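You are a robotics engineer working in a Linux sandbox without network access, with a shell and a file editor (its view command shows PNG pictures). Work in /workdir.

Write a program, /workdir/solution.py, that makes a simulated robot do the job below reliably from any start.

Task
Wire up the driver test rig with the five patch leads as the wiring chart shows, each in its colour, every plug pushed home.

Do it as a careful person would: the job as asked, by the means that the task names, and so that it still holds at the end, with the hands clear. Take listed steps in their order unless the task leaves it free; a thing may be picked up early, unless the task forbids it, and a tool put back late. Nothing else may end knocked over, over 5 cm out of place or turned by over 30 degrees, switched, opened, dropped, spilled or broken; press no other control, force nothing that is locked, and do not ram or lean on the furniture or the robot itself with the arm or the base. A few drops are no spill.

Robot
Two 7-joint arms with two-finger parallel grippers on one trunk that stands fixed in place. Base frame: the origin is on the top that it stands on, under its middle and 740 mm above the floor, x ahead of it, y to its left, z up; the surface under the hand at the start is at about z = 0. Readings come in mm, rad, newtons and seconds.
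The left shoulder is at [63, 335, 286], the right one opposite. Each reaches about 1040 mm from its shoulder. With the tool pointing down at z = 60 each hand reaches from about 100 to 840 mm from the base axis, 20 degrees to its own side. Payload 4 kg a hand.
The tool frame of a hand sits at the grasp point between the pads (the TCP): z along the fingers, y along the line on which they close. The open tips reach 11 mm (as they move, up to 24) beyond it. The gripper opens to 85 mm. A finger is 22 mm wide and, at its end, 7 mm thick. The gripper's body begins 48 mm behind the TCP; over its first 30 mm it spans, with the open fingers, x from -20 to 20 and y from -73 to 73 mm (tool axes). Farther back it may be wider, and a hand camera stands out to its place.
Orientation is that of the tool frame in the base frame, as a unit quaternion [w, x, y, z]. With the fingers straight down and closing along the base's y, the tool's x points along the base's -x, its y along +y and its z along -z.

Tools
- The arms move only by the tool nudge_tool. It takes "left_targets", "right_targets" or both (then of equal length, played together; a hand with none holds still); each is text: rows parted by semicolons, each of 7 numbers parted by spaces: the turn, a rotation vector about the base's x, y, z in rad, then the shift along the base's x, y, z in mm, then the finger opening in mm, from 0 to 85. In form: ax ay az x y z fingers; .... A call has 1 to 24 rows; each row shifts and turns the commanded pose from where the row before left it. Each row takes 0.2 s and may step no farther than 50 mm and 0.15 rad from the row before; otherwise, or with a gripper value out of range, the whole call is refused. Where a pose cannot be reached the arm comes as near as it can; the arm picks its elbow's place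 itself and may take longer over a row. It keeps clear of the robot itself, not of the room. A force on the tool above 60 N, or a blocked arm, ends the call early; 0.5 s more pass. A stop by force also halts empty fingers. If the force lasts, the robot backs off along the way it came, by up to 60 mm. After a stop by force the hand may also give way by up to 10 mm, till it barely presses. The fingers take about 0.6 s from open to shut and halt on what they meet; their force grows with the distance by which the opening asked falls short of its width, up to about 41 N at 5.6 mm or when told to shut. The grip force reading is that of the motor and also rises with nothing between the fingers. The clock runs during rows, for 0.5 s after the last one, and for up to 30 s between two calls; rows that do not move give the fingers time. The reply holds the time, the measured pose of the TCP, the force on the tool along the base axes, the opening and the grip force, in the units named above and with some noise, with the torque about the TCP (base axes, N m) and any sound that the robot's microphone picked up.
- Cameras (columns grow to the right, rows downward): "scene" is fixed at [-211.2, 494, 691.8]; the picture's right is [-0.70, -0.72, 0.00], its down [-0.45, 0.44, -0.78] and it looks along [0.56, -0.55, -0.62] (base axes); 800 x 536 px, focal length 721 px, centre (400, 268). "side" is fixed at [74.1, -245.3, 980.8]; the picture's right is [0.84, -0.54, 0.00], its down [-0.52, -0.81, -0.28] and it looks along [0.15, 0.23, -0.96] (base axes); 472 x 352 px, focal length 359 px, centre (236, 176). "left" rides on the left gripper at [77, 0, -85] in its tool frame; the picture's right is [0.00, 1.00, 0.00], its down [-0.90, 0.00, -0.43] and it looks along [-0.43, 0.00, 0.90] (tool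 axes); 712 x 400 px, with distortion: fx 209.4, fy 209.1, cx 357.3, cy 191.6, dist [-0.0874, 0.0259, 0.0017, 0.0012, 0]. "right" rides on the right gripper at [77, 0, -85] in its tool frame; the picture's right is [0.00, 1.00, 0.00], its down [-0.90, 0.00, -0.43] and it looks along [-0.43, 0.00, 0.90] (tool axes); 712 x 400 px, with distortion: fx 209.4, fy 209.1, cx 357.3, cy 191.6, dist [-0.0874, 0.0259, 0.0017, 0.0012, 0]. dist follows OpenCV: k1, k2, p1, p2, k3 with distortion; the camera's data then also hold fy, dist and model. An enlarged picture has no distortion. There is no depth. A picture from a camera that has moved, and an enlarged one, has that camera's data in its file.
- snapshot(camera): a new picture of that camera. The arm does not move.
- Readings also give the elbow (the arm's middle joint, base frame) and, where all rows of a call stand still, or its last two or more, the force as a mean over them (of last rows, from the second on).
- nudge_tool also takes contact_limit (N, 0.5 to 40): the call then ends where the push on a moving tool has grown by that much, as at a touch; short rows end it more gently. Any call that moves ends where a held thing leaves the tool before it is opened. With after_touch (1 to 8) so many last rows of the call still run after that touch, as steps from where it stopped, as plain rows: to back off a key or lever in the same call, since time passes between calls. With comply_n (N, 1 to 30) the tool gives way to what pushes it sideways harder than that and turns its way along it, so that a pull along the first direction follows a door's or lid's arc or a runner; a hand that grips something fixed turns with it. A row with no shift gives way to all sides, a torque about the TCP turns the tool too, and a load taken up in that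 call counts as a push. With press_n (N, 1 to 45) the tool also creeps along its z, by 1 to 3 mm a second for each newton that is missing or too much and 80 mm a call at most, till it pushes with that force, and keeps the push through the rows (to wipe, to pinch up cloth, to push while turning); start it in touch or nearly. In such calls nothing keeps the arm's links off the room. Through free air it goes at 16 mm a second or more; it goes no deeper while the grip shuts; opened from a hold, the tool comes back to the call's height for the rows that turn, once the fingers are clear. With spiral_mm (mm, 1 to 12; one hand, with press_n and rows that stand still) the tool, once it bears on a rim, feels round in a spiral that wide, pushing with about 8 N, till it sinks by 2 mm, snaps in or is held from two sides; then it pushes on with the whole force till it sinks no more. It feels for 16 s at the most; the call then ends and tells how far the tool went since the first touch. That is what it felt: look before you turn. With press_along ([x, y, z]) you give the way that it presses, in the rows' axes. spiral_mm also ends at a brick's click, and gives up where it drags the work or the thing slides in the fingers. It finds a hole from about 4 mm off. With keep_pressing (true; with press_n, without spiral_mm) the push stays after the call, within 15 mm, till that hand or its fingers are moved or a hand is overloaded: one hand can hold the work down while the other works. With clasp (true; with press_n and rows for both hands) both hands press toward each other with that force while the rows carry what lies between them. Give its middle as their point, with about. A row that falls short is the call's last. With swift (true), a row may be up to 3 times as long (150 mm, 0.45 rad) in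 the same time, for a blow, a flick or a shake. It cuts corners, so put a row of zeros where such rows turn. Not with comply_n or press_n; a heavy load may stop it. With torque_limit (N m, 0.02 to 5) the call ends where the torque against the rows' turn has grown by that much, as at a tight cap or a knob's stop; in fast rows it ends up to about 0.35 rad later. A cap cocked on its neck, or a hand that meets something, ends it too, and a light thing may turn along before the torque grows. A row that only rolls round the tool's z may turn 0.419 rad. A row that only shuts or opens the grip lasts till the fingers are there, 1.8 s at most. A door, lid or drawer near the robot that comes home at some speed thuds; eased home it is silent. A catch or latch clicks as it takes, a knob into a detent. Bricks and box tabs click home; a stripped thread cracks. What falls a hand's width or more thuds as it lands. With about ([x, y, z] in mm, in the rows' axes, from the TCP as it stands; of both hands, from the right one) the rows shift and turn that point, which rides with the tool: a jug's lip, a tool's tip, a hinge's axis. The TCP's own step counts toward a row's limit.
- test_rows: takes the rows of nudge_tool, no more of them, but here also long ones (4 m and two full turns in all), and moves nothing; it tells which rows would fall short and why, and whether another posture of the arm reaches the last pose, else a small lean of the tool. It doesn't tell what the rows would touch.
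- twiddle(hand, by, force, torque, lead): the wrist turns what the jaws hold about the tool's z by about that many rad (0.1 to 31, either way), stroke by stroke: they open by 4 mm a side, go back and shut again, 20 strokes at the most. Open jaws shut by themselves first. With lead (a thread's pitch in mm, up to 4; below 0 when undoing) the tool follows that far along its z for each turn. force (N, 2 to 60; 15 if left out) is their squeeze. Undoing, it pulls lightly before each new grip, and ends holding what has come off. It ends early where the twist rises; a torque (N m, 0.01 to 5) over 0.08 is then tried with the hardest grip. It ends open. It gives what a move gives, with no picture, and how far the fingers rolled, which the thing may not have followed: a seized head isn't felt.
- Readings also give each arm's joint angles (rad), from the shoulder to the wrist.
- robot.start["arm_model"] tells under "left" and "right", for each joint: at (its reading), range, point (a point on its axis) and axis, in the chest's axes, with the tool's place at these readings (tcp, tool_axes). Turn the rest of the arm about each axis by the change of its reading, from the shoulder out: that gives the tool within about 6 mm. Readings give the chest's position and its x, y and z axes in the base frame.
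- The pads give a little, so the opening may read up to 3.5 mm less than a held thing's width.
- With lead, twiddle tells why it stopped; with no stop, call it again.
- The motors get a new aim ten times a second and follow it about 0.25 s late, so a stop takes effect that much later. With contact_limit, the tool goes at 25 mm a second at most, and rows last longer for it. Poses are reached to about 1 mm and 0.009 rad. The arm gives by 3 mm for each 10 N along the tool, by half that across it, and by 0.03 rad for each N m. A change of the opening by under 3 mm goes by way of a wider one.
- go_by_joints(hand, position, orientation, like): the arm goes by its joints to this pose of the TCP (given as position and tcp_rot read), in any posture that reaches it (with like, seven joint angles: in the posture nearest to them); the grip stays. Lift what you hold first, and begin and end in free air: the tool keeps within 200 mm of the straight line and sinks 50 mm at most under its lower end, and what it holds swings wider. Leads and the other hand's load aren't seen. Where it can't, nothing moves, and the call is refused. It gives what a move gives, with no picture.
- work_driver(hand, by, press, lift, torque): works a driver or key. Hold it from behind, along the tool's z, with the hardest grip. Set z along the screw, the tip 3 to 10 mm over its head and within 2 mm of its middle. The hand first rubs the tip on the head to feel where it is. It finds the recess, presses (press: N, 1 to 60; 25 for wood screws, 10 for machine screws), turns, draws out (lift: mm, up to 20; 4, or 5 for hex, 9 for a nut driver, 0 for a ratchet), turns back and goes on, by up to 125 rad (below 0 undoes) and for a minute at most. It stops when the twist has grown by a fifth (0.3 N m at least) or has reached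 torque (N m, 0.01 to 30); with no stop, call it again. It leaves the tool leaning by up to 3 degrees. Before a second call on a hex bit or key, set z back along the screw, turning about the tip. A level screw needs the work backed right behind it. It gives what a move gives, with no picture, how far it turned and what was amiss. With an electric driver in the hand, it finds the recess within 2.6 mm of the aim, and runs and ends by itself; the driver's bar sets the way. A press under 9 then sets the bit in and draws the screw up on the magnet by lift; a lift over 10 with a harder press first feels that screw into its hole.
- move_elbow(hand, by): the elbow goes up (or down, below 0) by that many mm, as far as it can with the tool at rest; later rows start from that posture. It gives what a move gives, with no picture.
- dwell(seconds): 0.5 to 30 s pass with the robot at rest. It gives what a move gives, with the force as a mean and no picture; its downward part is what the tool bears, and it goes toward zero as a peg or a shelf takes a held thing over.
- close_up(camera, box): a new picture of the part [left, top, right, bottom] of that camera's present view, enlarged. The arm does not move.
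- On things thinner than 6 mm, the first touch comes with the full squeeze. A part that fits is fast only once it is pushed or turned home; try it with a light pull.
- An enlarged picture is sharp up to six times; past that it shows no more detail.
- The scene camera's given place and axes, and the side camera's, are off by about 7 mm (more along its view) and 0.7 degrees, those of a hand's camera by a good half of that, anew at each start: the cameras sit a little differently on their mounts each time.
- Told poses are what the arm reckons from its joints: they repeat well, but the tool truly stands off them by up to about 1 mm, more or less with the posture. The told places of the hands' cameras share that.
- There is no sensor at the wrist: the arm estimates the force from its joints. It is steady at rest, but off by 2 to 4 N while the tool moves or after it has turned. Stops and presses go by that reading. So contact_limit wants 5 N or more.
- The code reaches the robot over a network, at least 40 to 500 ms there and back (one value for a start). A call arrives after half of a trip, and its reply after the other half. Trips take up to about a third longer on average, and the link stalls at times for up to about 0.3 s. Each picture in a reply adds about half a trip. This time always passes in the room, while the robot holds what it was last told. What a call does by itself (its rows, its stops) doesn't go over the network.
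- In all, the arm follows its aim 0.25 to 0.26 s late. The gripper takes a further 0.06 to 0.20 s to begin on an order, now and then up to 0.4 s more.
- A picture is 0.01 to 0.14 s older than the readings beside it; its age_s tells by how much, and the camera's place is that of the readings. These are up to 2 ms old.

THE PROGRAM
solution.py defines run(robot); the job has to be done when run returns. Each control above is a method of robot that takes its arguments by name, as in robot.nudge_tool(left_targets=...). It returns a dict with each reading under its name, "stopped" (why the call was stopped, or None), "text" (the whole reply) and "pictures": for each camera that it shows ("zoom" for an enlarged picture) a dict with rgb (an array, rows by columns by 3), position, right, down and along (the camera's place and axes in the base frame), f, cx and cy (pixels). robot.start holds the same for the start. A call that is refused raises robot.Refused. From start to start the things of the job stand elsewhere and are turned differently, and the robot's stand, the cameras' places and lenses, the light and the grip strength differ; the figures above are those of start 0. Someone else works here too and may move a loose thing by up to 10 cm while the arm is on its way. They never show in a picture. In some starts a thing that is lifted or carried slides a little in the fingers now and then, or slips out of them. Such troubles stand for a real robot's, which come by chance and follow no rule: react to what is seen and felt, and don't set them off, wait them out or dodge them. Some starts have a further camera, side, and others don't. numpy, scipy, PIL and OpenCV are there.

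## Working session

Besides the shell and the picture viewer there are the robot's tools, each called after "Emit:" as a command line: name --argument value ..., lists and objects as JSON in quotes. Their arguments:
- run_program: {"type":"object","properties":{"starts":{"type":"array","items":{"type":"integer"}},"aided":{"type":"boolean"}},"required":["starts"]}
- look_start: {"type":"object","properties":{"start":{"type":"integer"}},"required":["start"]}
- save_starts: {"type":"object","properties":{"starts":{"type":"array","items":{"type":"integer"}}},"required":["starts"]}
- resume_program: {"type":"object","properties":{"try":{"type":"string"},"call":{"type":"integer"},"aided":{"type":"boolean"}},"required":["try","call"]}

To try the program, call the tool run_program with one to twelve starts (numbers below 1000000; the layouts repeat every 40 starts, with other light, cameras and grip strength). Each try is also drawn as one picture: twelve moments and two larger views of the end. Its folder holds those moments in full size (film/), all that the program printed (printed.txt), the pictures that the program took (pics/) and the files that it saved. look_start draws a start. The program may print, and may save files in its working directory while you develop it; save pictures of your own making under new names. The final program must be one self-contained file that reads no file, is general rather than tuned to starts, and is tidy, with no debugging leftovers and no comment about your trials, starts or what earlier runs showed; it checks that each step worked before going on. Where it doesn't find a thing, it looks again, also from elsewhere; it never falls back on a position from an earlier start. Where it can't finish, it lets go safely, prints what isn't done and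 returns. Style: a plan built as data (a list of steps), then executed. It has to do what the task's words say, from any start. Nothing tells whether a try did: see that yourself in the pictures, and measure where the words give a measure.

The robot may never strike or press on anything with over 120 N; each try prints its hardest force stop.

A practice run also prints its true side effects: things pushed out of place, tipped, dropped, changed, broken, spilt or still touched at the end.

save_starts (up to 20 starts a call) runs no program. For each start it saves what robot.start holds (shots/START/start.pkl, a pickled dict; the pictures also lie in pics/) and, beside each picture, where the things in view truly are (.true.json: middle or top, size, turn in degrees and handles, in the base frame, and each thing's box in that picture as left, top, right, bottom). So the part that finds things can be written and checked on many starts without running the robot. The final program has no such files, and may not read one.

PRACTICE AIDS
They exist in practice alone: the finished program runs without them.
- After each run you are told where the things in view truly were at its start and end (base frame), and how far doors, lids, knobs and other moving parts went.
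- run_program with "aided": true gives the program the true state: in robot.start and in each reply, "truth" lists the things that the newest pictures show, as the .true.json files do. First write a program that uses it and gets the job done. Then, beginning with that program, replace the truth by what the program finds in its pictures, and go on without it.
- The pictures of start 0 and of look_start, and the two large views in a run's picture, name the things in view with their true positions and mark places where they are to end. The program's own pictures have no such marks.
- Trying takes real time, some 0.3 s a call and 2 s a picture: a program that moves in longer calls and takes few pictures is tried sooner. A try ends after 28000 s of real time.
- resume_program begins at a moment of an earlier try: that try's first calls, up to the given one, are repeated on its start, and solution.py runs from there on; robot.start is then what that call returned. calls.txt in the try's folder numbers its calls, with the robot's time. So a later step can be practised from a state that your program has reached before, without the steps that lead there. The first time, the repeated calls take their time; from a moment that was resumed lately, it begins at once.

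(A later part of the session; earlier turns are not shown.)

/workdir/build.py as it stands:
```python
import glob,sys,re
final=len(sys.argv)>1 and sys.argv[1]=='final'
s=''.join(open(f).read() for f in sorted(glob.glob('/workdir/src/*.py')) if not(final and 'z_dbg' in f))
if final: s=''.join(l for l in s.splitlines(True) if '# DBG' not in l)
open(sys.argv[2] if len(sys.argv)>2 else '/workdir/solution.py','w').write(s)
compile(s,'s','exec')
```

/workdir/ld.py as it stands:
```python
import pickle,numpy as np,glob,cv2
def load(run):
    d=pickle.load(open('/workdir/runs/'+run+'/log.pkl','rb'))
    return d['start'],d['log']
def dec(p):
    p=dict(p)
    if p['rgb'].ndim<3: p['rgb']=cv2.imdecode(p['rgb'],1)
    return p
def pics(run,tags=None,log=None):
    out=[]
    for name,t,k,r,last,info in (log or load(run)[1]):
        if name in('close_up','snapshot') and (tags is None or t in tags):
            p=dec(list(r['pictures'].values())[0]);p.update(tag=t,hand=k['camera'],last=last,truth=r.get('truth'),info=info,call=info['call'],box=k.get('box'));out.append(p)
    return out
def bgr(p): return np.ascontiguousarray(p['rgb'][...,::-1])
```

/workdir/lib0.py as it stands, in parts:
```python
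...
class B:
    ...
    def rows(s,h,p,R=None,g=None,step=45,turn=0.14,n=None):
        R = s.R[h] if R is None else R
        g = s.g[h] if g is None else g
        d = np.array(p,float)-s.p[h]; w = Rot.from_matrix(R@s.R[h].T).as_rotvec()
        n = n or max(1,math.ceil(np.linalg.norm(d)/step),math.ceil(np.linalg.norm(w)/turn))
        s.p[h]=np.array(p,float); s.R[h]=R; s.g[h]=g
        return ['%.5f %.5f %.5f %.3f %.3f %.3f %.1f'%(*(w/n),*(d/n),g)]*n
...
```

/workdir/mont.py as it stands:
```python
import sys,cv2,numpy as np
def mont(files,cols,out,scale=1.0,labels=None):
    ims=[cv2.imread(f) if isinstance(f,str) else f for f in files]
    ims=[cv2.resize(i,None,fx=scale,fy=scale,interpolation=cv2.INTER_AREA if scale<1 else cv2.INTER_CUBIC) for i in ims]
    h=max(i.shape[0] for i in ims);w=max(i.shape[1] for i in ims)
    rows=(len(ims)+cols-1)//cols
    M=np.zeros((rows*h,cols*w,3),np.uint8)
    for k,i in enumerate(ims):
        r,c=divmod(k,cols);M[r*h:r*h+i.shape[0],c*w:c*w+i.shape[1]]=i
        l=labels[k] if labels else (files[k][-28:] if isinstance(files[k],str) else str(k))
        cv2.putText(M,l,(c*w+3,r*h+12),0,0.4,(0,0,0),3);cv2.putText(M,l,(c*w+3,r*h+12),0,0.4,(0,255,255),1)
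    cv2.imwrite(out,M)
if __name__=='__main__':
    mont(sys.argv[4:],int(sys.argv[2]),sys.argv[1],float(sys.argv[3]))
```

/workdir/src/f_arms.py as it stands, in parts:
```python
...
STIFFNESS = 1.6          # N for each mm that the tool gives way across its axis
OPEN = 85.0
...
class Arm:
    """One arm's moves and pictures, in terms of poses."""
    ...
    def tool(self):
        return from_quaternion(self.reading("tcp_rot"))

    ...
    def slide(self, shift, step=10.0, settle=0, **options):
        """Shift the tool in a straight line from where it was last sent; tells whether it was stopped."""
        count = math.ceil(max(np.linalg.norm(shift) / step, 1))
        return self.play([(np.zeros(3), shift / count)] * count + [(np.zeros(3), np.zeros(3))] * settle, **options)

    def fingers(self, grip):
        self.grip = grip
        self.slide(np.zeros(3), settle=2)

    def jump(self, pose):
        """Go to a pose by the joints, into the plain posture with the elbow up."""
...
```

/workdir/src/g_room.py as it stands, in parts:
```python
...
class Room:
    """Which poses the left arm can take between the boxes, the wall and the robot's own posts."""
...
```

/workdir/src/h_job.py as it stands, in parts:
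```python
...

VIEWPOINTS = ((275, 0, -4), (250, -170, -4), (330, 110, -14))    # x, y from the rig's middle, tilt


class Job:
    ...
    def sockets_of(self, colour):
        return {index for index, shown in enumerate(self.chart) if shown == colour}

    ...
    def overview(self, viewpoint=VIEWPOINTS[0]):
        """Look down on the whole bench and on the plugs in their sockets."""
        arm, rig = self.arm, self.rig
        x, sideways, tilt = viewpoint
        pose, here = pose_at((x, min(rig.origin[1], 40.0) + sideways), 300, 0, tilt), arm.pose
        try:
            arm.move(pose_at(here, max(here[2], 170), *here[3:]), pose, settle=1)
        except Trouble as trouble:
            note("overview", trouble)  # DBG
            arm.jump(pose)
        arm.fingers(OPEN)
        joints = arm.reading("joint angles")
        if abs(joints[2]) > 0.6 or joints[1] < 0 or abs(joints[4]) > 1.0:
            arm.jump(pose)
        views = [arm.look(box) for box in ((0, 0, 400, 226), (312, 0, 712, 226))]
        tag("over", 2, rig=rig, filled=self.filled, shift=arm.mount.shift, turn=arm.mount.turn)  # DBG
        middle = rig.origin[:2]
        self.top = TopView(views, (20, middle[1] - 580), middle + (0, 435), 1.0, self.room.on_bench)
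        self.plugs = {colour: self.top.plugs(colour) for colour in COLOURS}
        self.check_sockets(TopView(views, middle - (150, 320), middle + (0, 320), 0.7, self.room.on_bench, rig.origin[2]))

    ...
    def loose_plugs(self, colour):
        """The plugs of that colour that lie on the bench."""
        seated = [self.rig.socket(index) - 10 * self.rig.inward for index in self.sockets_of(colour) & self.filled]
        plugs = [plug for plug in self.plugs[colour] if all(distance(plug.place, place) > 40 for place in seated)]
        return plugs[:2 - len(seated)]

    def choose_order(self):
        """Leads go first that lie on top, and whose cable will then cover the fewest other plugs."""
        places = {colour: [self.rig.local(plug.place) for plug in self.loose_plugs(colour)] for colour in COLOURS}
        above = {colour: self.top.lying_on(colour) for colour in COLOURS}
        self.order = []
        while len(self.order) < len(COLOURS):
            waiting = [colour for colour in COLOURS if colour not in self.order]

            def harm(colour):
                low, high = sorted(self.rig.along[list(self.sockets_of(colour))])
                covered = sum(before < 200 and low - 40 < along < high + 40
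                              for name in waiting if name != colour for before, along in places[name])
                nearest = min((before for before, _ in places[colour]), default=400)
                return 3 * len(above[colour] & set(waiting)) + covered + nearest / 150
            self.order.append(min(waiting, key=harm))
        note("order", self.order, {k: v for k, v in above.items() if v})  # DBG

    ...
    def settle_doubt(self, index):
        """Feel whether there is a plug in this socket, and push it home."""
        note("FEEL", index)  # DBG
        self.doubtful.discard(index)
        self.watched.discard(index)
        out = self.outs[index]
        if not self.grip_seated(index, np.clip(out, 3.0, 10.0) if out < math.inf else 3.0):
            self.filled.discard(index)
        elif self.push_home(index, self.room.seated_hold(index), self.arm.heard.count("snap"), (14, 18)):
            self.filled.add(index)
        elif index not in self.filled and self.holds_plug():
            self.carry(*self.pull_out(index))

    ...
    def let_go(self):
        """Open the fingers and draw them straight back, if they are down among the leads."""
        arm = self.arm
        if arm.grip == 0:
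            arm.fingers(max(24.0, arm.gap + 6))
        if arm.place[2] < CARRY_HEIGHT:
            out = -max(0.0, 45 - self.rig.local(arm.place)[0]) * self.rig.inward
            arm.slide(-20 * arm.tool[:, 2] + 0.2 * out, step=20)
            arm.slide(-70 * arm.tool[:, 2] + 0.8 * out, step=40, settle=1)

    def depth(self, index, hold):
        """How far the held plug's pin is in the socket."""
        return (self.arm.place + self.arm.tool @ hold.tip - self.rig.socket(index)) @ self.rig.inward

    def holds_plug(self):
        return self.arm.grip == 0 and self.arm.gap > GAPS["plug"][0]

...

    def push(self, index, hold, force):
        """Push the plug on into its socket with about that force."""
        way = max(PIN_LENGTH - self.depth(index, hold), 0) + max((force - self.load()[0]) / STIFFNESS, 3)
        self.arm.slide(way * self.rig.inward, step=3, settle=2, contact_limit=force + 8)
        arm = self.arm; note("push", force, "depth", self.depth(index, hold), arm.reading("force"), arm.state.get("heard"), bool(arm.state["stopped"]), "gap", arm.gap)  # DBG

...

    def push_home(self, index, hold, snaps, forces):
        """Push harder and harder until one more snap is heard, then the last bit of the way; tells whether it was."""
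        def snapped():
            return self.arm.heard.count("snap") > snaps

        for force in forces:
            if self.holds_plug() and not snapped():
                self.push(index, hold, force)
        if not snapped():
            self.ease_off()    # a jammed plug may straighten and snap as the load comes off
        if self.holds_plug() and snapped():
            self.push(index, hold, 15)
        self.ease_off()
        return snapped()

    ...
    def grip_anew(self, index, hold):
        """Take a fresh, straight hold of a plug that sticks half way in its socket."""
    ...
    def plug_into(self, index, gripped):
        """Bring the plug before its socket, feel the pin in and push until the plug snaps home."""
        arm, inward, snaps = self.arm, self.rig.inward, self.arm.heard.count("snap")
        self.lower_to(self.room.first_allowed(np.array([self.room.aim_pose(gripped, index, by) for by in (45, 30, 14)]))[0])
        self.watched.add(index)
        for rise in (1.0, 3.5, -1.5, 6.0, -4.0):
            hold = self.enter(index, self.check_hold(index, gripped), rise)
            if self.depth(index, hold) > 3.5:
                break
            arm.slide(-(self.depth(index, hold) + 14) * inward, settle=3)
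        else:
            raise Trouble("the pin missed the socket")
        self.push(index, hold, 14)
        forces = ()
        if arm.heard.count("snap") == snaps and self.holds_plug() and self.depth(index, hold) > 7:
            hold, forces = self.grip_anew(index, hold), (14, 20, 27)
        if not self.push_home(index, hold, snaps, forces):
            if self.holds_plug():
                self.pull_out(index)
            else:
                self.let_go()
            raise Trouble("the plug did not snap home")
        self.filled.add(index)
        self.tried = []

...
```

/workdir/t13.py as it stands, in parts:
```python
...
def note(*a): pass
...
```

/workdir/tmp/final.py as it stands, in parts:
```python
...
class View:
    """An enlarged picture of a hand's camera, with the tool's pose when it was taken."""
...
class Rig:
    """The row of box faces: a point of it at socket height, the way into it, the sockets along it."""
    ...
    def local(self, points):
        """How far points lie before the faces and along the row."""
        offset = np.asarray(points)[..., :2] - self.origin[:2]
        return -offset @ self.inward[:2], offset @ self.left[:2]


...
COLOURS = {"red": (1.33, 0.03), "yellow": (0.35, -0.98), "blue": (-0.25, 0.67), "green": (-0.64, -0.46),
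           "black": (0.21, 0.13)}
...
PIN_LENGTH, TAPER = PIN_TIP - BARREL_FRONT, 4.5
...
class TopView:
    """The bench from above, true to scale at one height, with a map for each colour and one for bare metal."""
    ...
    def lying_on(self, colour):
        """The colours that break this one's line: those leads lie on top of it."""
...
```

View /workdir/runs/018_start16008/film.png

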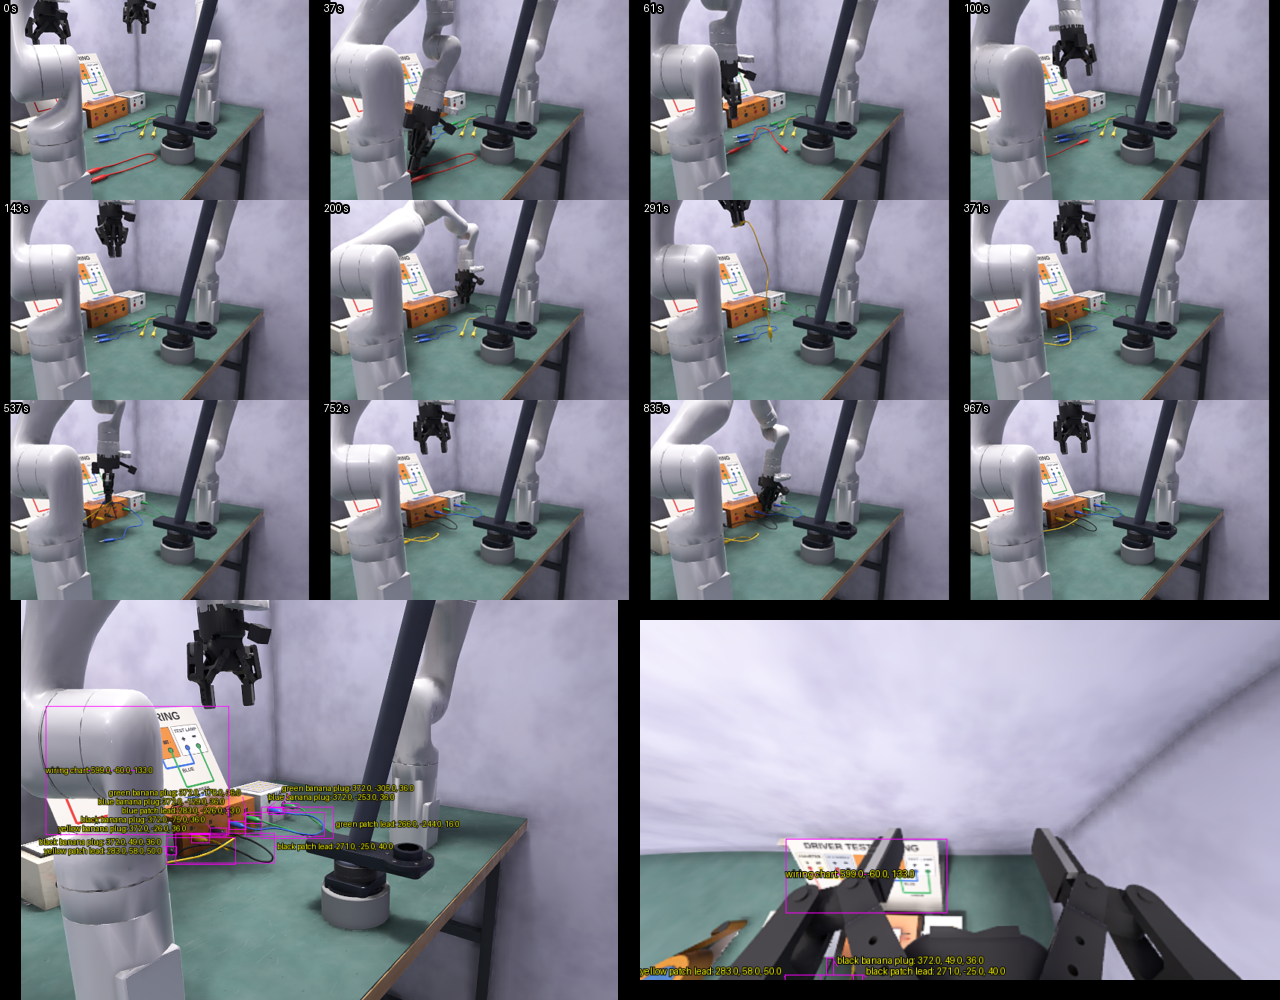

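```bash
cd /workdir; python3 - <<'EOF'
from ld import *
from mont import mont
ims=[];lab=[]
for run,cs in (('018_start11001',(39,45,52)),('016_start11001',(66,))):
    P=pics(run)
    for c in cs:
        p=min(P,key=lambda p:abs(p['call']-c));ims.append(bgr(p));lab.append(run+':%d'%p['call']);print(p['rgb'].shape)
mont(ims,2,'tmp/a.png',1.0,lab)
EOF
ls runs/018_start11001/film; grep -h order runs/018_start16008/notes.txt runs/017_start1011/notes.txt
```

```text
(398, 712, 3)
(398, 712, 3)
(398, 712, 3)
(398, 712, 3)
00_0s.png
01_26s.png
02_51s.png
03_78s.png
04_103s.png
05_139s.png
06_175s.png
07_239s.png
08_313s.png
09_411s.png
10_529s.png
11_655s.png
21 t27 order [red green yellow black blue] {'yellow': {'green'}, 'blue': {'black'}, 'green': {'yellow'}, 'black': {'yellow'}}
21 t31 order [green yellow black red blue] {'blue': {'red'}}
```

View /workdir/tmp/a.png

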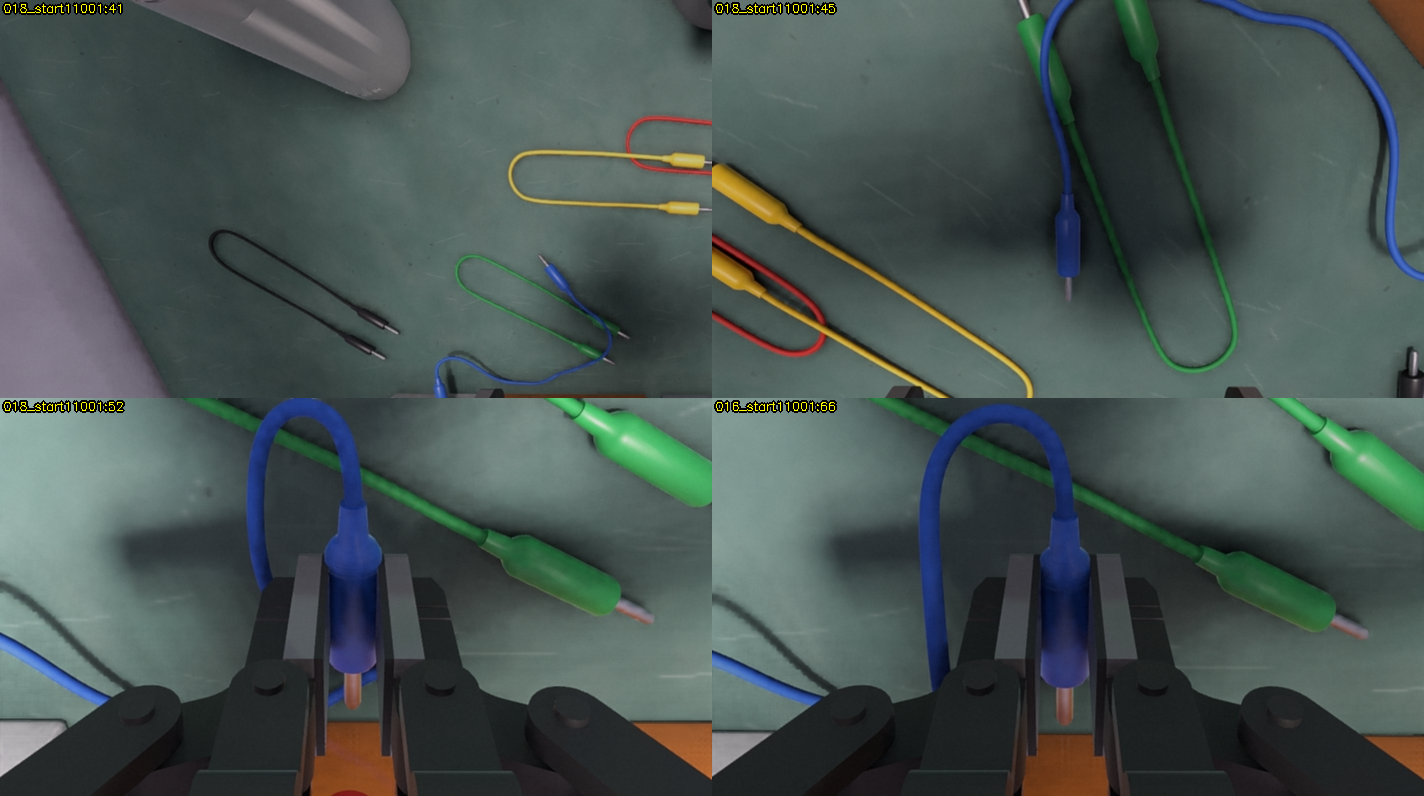

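```bash
cd /workdir; cat > solution.py <<'EOF'
import numpy as np, cv2
def run(robot):
    def go(rows,**k):
        r=robot.nudge_tool(left_targets="; ".join("0 0 0 %g %g %g %g"%x for x in rows),**k)
        print(rows[0],len(rows),r['left_position'],r['left_force'],r['left_finger_gap'],(r['stopped'] or '')[:50],r.get('heard'))
        return r
    n=[0]
    def shot():
        p=robot.close_up(camera="left",box=[200,110,514,400])['pictures']['zoom']['rgb']
        q=robot.close_up(camera="scene",box=[200,200,480,400])['pictures']['zoom']['rgb']
        cv2.imwrite('h%d.png'%n[0],p[...,::-1]);cv2.imwrite('s%d.png'%n[0],q[...,::-1]);n[0]+=1
    shot()
    r=go([(0,0,20,24)]*8,contact_limit=8)
    shot()
    go([(0,0,-15,24)]+[(0,0,0,85)]*3)
    shot()
    r=go([(0,0,20,85)]*8,contact_limit=8)
    shot()
EOF
```

```text
(no output)
```

Emit:
resume_program --try "018_start16008" --call 241 --aided true

```text
start 16008: the program ran to its end; ended at 563 s after 11 calls; force stops 0; side effects: none; picture: runs/019_start16008/film.png
truly, at the start (base frame, mm): red patch lead middle [82.0, 107.0, 2.0]; red banana plug middle [99.0, 220.0, 6.0], turned -19.0 degrees; red banana plug middle [139.0, 206.0, 6.0], turned -19.0 degrees; yellow patch lead middle [220.0, -161.0, 2.0]; yellow banana plug middle [145.0, -75.0, 6.0], turned 30.0 degrees; yellow banana plug middle [182.0, -54.0, 6.0], turned 30.0 degrees; black patch lead middle [263.0, -377.0, 2.0]; black banana plug middle [183.0, -295.0, 6.0], turned 34.0 degrees; black banana plug middle [218.0, -272.0, 6.0], turned 34.0 degrees; blue patch lead middle [270.0, -47.0, 2.0]; blue banana plug middle [258.0, 58.0, 6.0], turned -32.0 degrees; blue banana plug middle [294.0, 36.0, 6.0],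 turned -32.0 degrees; green patch lead middle [255.0, -228.0, 3.0]; green banana plug middle [237.0, -113.0, 6.0], turned -7.0 degrees; green banana plug middle [278.0, -118.0, 6.0], turned -7.0 degrees; wiring chart middle [599.0, -60.0, 133.0], turned -90.0 degrees
truly, at the end (base frame, mm): red patch lead middle [285.0, 175.0, 30.0]; red banana plug middle [372.0, 231.0, 36.0], turned -90.0 degrees; red banana plug middle [372.0, 101.0, 36.0], turned -90.0 degrees; yellow patch lead middle [275.0, 63.0, 33.0]; yellow banana plug middle [372.0, 179.0, 36.0], turned -89.0 degrees; yellow banana plug middle [371.0, -26.0, 36.0], turned -91.0 degrees; black patch lead middle [273.0, -13.0, 43.0]; black banana plug middle [372.0, -75.0, 36.0], turned -90.0 degrees; black banana plug middle [372.0, 49.0, 36.0], turned 91.0 degrees; blue patch lead middle [237.0, -62.0, 2.0]; blue banana plug middle [248.0, 45.0, 6.0], turned -40.0 degrees; blue banana plug middle [264.0, 15.0, 6.0], turned -40.0 degrees; green patch lead middle [266.0, -245.0, 19.0]; green banana plug middle [372.0, -178.0, 36.0], turned -89.0 degrees; green banana plug middle [372.0, -305.0, 36.0], turned -90.0 degrees; wiring chart middle [599.0, -60.0, 133.0], turned -90.0 degrees
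(0, 0, 20, 24) 8 [260.9, 6.8, 110.7] [3.4, -0.2, -0.3] 23.2 stopped in row 4 (left hand): the force on the too None
(0, 0, -15, 24) 4 [259.0, 6.4, 96.1] [0.7, -1.1, 2.8] 85.3  None
(0, 0, 20, 85) 8 [258.9, 6.6, 256.8] [0.3, 1.3, -2.7] 85.3  None
```

```bash
cd /workdir; d=runs/019_start16008; python3 mont.py tmp/a.png 4 0.62 $d/h0.png $d/h1.png $d/h2.png $d/h3.png $d/s0.png $d/s1.png $d/s2.png $d/s3.png
```

```text
(no output)
```

View /workdir/tmp/a.png

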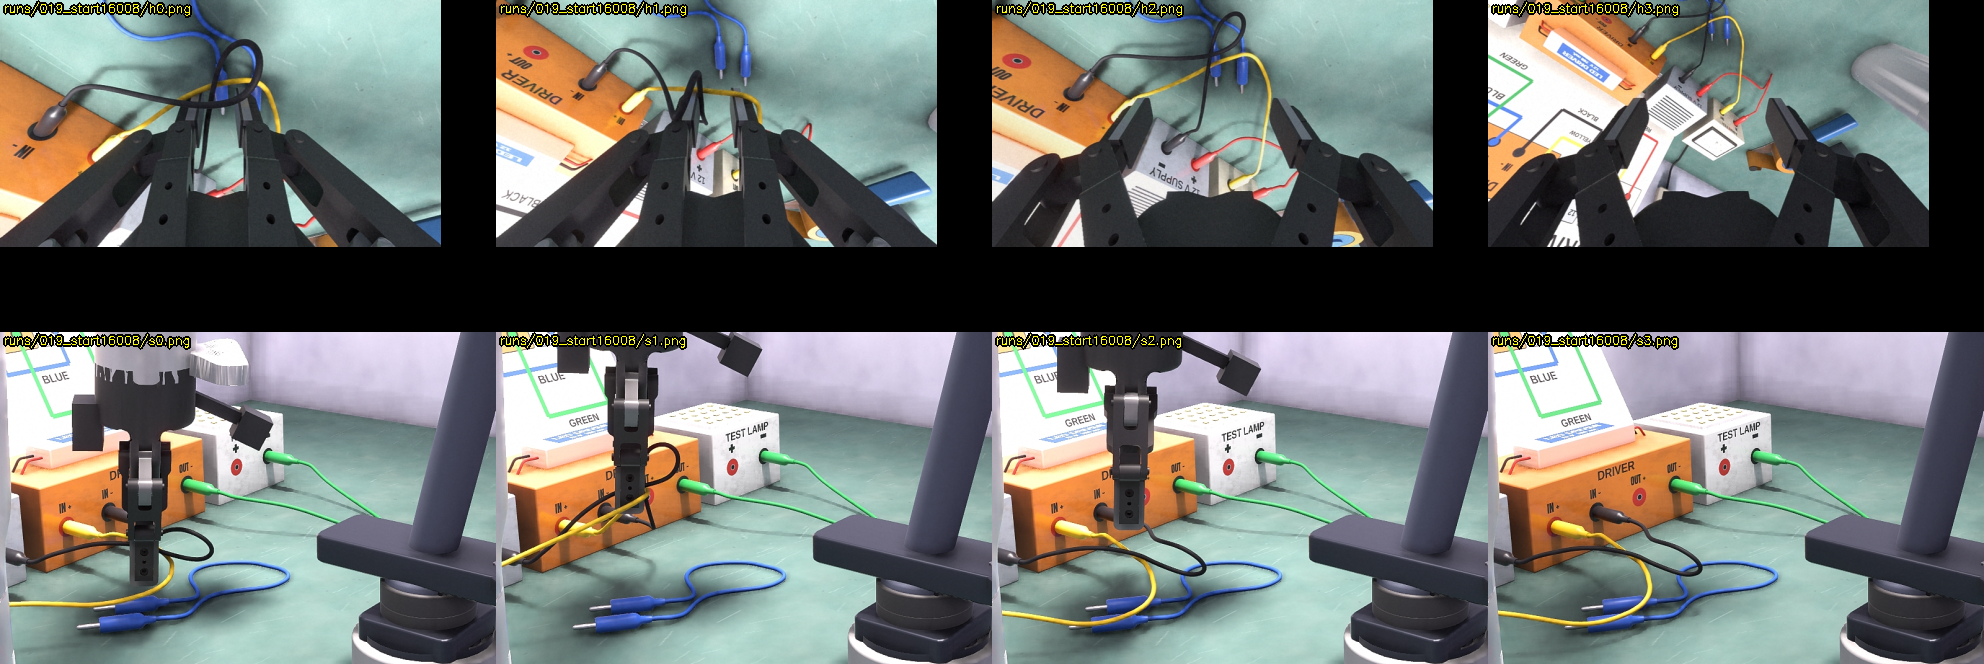

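```bash
cd /workdir; cat > t18.py <<'EOF'
import sys,os,pickle
from ld import *
exec(''.join(open(f'src/{f}.py').read() for f in ('a_head','b_geom','c_rig','d_bench','e_held','f_arms','g_room')))
class R: pass
out={}
for run in sorted(os.listdir('runs')):
    if not run.startswith(('013','014','015','016','018')): continue
    st,L=load(run);inf=next(e[5] for e in L if 'shift' in e[5]);rig=Rig(**inf['rig']);r=R();r.start=st
    arm=Arm(r,'left');arm.mount.shift,arm.mount.turn=inf['shift'],inf['turn'];room=Room(arm,rig)
    P=pics(run,['over'],L)[:2];views=[View(p,arm.mount) for p in P];m=rig.origin[:2]
    top=TopView(views,(20,m[1]-580),m+(0,435),1.0,room.on_bench)
    plugs={c:[rig.local(p.place) for p in top.plugs(c)[:2]] for c in COLOURS}
    above={c:top.lying_on(c) for c in COLOURS}
    cab={c:np.stack(rig.local(top.grid[top.maps[c]>0.6]),-1) for c in COLOURS}
    out[run]=(rig.along,plugs,above,cab,len(L))
pickle.dump(out,open('tmp/order.pkl','wb'))
EOF
python3 t18.py; cat > t19.py <<'EOF'
import pickle,itertools,numpy as np
D=pickle.load(open('tmp/order.pkl','rb'))
chart='red yellow red black yellow black blue green blue green'.split();C=['red','yellow','blue','green','black']
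tot=np.zeros(4)
for run,(along,plugs,above,cab,n) in D.items():
    def cover(a,b):
        lo,hi=sorted(along[[i for i in range(10) if chart[i]==a]])
        return sum(x<200 and lo-40<y<hi+40 for x,y in plugs[b])
    near={c:min((x for x,_ in plugs[c]),default=400) for c in C}
    g=[]
    while len(g)<5:
        w=[c for c in C if c not in g]
        g.append(min(w,key=lambda c:3*len(above[c]&set(w))+sum(cover(c,o) for o in w if o!=c)+near[c]/150))
    e=min(itertools.permutations(C),key=lambda o:sum(cover(a,b)+2.5*(b in above[a])+near[a]/600 for a,b in itertools.combinations(o,2)))
    s=lambda o:(sum(cover(a,b) for a,b in itertools.combinations(o,2)),sum(b in above[a] for a,b in itertools.combinations(o,2)))
    tot+=s(g)+s(e)
    print(run,n,s(g),s(e),'' if tuple(g)==e else ' '.join(x[:3] for x in g)+' -> '+' '.join(x[:3] for x in e),{k[:3]:v for k,v in above.items() if v} if tuple(g)!=e else '')
print(tot)
EOF
python3 t19.py
```

```text
013_start0 233 (np.int64(2), 0) (np.int64(2), 0)  
013_start10 243 (np.int64(0), 0) (np.int64(0), 0)  
013_start12 293 (np.int64(3), 0) (np.int64(2), 0) blu red yel gre bla -> blu gre bla red yel {}
013_start13 245 (np.int64(2), 0) (np.int64(1), 0) gre blu red yel bla -> bla gre blu red yel {}
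013_start15 237 (np.int64(3), 0) (np.int64(3), 0)  
013_start25 266 (np.int64(2), 0) (np.int64(2), 0)  
013_start26 249 (np.int64(1), 0) (np.int64(1), 0) yel bla gre blu red -> bla gre blu red yel {}
013_start3 235 (np.int64(2), 0) (np.int64(1), 0) blu red gre bla yel -> gre bla blu red yel {}
013_start31 301 (np.int64(2), 0) (np.int64(2), 0)  
013_start6 299 (np.int64(2), 0) (np.int64(2), 0)  
013_start7 249 (np.int64(2), 0) (np.int64(2), 0)  
013_start8 278 (np.int64(5), 1) (np.int64(3), 1) red bla blu gre yel -> gre bla blu yel red {'yel': {'green'}, 'blu': {'black'}, 'gre': {'yellow'}}
014_start16 236 (np.int64(1), 0) (np.int64(1), 0)  
014_start17 227 (np.int64(2), 0) (np.int64(2), 0)  
014_start19 251 (np.int64(2), 0) (np.int64(2), 0)  
014_start20 231 (np.int64(1), 0) (np.int64(1), 0)  
014_start21 230 (np.int64(3), 0) (np.int64(2), 0) blu red yel gre bla -> gre blu yel bla red {}
014_start27 233 (np.int64(1), 0) (np.int64(1), 0)  
014_start28 232 (np.int64(0), 0) (np.int64(0), 0)  
014_start29 232 (np.int64(0), 0) (np.int64(0), 0)  
014_start30 254 (np.int64(6), 1) (np.int64(3), 1) gre yel red blu bla -> yel gre bla blu red {'blu': {'yellow', 'black'}, 'bla': {'blue', 'yellow'}}
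014_start32 244 (np.int64(2), 0) (np.int64(1), 0) gre blu yel bla red -> bla gre blu yel red {}
014_start33 270 (np.int64(2), 0) (np.int64(2), 0)  
014_start34 301 (np.int64(2), 0) (np.int64(1), 0) gre blu bla red yel -> bla gre blu red yel {}
015_start1 258 (np.int64(1), 0) (np.int64(1), 0) blu gre bla yel red -> gre bla blu yel red {'red': {'yellow'}}
015_start2 257 (np.int64(1), 0) (np.int64(1), 0)  
015_start30 247 (np.int64(5), 1) (np.int64(3), 1) gre yel red bla blu -> yel gre bla blu red {'blu': {'yellow', 'black'}, 'bla': {'blue', 'yellow'}}
015_start33 246 (np.int64(2), 0) (np.int64(2), 0)  
015_start34 263 (np.int64(2), 0) (np.int64(1), 0) gre blu bla red yel -> bla gre blu red yel {}
015_start36 261 (np.int64(5), 1) (np.int64(4), 1) gre yel red blu bla -> yel gre blu bla red {'blu': {'yellow', 'black'}, 'bla': {'blue', 'yellow'}}
015_start37 253 (np.int64(0), 0) (np.int64(0), 0)  
015_start38 238 (np.int64(1), 0) (np.int64(1), 0)  
015_start39 247 (np.int64(2), 1) (np.int64(1), 1) blu red yel bla gre -> bla gre blu red yel {'gre': {'black'}, 'bla': {'green'}}
015_start4 336 (np.int64(1), 0) (np.int64(1), 0)  
015_start5 243 (np.int64(0), 0) (np.int64(0), 0)  
015_start9 251 (np.int64(0), 0) (np.int64(0), 0)  
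016_start10036 254 (np.int64(3), 3) (np.int64(2), 3) gre red blu yel bla -> gre blu yel red bla {'yel': {'blue', 'black'}, 'blu': {'yellow', 'black'}, 'bla': {'blue', 'yellow', 'red'}}
016_start1011 251 (np.int64(5), 0) (np.int64(1), 1) gre yel bla red blu -> gre blu yel bla red {'blu': {'red'}}
016_start11001 267 (np.int64(1), 0) (np.int64(1), 0) blu gre bla yel red -> gre bla blu yel red {'red': {'yellow'}}
016_start12025 250 (np.int64(2), 0) (np.int64(2), 0)  
016_start2014 320 (np.int64(0), 0) (np.int64(0), 0)  
016_start3018 469 (np.int64(5), 1) (np.int64(4), 1) gre red yel blu bla -> gre yel blu bla red {'blu': {'yellow', 'black'}, 'bla': {'blue', 'yellow'}}
016_start4022 314 (np.int64(2), 1) (np.int64(1), 1) gre blu red bla yel -> gre bla blu yel red {'yel': {'black'}, 'bla': {'yellow'}}
016_start5023 256 (np.int64(0), 0) (np.int64(0), 0)  
016_start6024 234 (np.int64(7), 1) (np.int64(2), 1) red yel blu bla gre -> gre blu red yel bla {'gre': {'black'}, 'bla': {'green', 'yellow'}}
016_start7035 256 (np.int64(0), 0) (np.int64(0), 0)  
016_start8039 232 (np.int64(1), 0) (np.int64(1), 0)  
016_start9031 342 (np.int64(2), 0) (np.int64(2), 0)  
018_start1011 247 (np.int64(5), 0) (np.int64(3), 0) gre yel bla red blu -> gre red blu yel bla {'blu': {'red'}}
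018_start11001 276 (np.int64(1), 0) (np.int64(1), 0) blu gre bla yel red -> gre bla blu yel red {'red': {'yellow'}}
018_start13030 259 (np.int64(5), 1) (np.int64(3), 1) gre yel red bla blu -> yel gre bla blu red {'blu': {'yellow', 'black'}, 'bla': {'blue', 'yellow'}}
018_start14033 243 (np.int64(2), 0) (np.int64(2), 0)  
018_start15006 266 (np.int64(2), 0) (np.int64(2), 0)  
018_start16008 456 (np.int64(5), 1) (np.int64(2), 2) red gre yel bla blu -> gre blu yel bla red {'yel': {'green'}, 'blu': {'black'}, 'gre': {'yellow'}, 'bla': {'yellow'}}
018_start17013 246 (np.int64(2), 0) (np.int64(1), 0) gre blu red yel bla -> bla gre blu red yel {}
018_start18032 244 (np.int64(2), 0) (np.int64(1), 0) gre blu yel bla red -> bla gre blu yel red {}
018_start19034 282 (np.int64(2), 0) (np.int64(1), 0) gre blu bla red yel -> bla gre blu red yel {}
018_start2014 293 (np.int64(0), 0) (np.int64(0), 0)  
018_start3018 257 (np.int64(6), 0) (np.int64(4), 0) gre yel bla blu red -> yel bla gre blu red {'blu': {'yellow', 'black'}, 'bla': {'yellow'}}
018_start9031 248 (np.int64(2), 0) (np.int64(2), 0)  
[130.  13.  90.  15.]
```

```bash
cd /workdir; python3 - <<'EOF'
p='src/h_job.py'; s=open(p).read()
def rep(a,b):
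    global s
    assert s.count(a)==1,a
    s=s.replace(a,b)
a=s.index('    def choose_order(self)'); b=s.index('        note("order"')
s=s[:a]+'''    def choose_order(self):
        """The order in which the fewest leads are pulled from under others, or have wired cables laid over them."""
        places = {colour: [self.rig.local(plug.place) for plug in self.loose_plugs(colour)] for colour in COLOURS}
        above = {colour: self.top.lying_on(colour) for colour in COLOURS}

        def harm(first, later):
            low, high = sorted(self.rig.along[list(self.sockets_of(first))])
            covered = sum(before < 200 and low - 40 < along < high + 40 for before, along in places[later])
            nearest = min((before for before, _ in places[first]), default=400)
            return covered + 2.8 * (later in above[first]) + nearest / 600

        self.order = min(itertools.permutations(COLOURS),
                         key=lambda order: sum(harm(*pair) for pair in itertools.combinations(order, 2)))
'''+s[b:]
rep('''        """Open the fingers and draw them straight back, if they are down among the leads."""''',
    '''        """Open the fingers, draw them back from among the leads and spread them, so that no cable stays on them."""''')
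rep('''            arm.slide(-70 * arm.tool[:, 2] + 0.8 * out, step=40, settle=1)
''','''            arm.slide(-60 * arm.tool[:, 2] + 0.8 * out, step=40, settle=1)
        arm.fingers(OPEN)
''')
rep('''            arm.jump(pose)
        arm.fingers(OPEN)
''','''            arm.jump(pose)
''')
rep('''    def push(self, index, hold, force):
        """Push the plug on into its socket with about that force."""
        way = max(PIN_LENGTH - self.depth(index, hold), 0) + max((force - self.load()[0]) / STIFFNESS, 3)
        self.arm.slide(way * self.rig.inward, step=3, settle=2, contact_limit=force + 8)
        arm = self.arm; note("push", force, ''','''    def push(self, index, hold):
        """Push the plug on into its socket with about the force that seats it."""
        way = max(PIN_LENGTH - self.depth(index, hold), 0) + max((SEATING_FORCE - self.load()[0]) / STIFFNESS, 3)
        self.arm.slide(way * self.rig.inward, step=3, settle=2, contact_limit=SEATING_FORCE + 8)
        arm = self.arm; note("push", 15, ''')
rep('''    def push_home(self, index, hold, snaps, forces):
        """Push harder and harder until one more snap is heard, then the last bit of the way; tells whether it was."""''',
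'''    def push_home(self, index, hold, snaps, pushes=3):
        """Push until one more snap is heard, then the last bit of the way; tells whether it was.

        A plug that resists is not forced: there may be a cable between it and the box.
        """''')
rep('''        for force in forces:
            if self.holds_plug() and not snapped():
                self.push(index, hold, force)
''','''        for _ in range(pushes):
            if self.holds_plug() and not snapped() and self.load()[0] < SEATING_FORCE + 4:
                self.push(index, hold)
''')
rep('''            self.push(index, hold, 15)
''','''            self.push(index, hold)
''')
rep('''self.arm.heard.count("snap"), (14, 18)):''','''self.arm.heard.count("snap")):''')
rep('''        self.push(index, hold, 14)
        forces = ()
        if arm.heard.count("snap") == snaps and self.holds_plug() and self.depth(index, hold) > 7:
            hold, forces = self.grip_anew(index, hold), (14, 20, 27)
        if not self.push_home(index, hold, snaps, forces):
''','''        self.push(index, hold)
        stuck = arm.heard.count("snap") == snaps and self.holds_plug() and self.depth(index, hold) > 7
        if stuck:
            hold = self.grip_anew(index, hold)
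        if not self.push_home(index, hold, snaps, pushes=3 if stuck else 0):
''')
rep('''# x, y from the rig's middle, tilt
''','''# x, y from the rig's middle, tilt
SEATING_FORCE = 14.5
''')
open(p,'w').write(s)
EOF
python3 build.py
```

```text
(no output)
```

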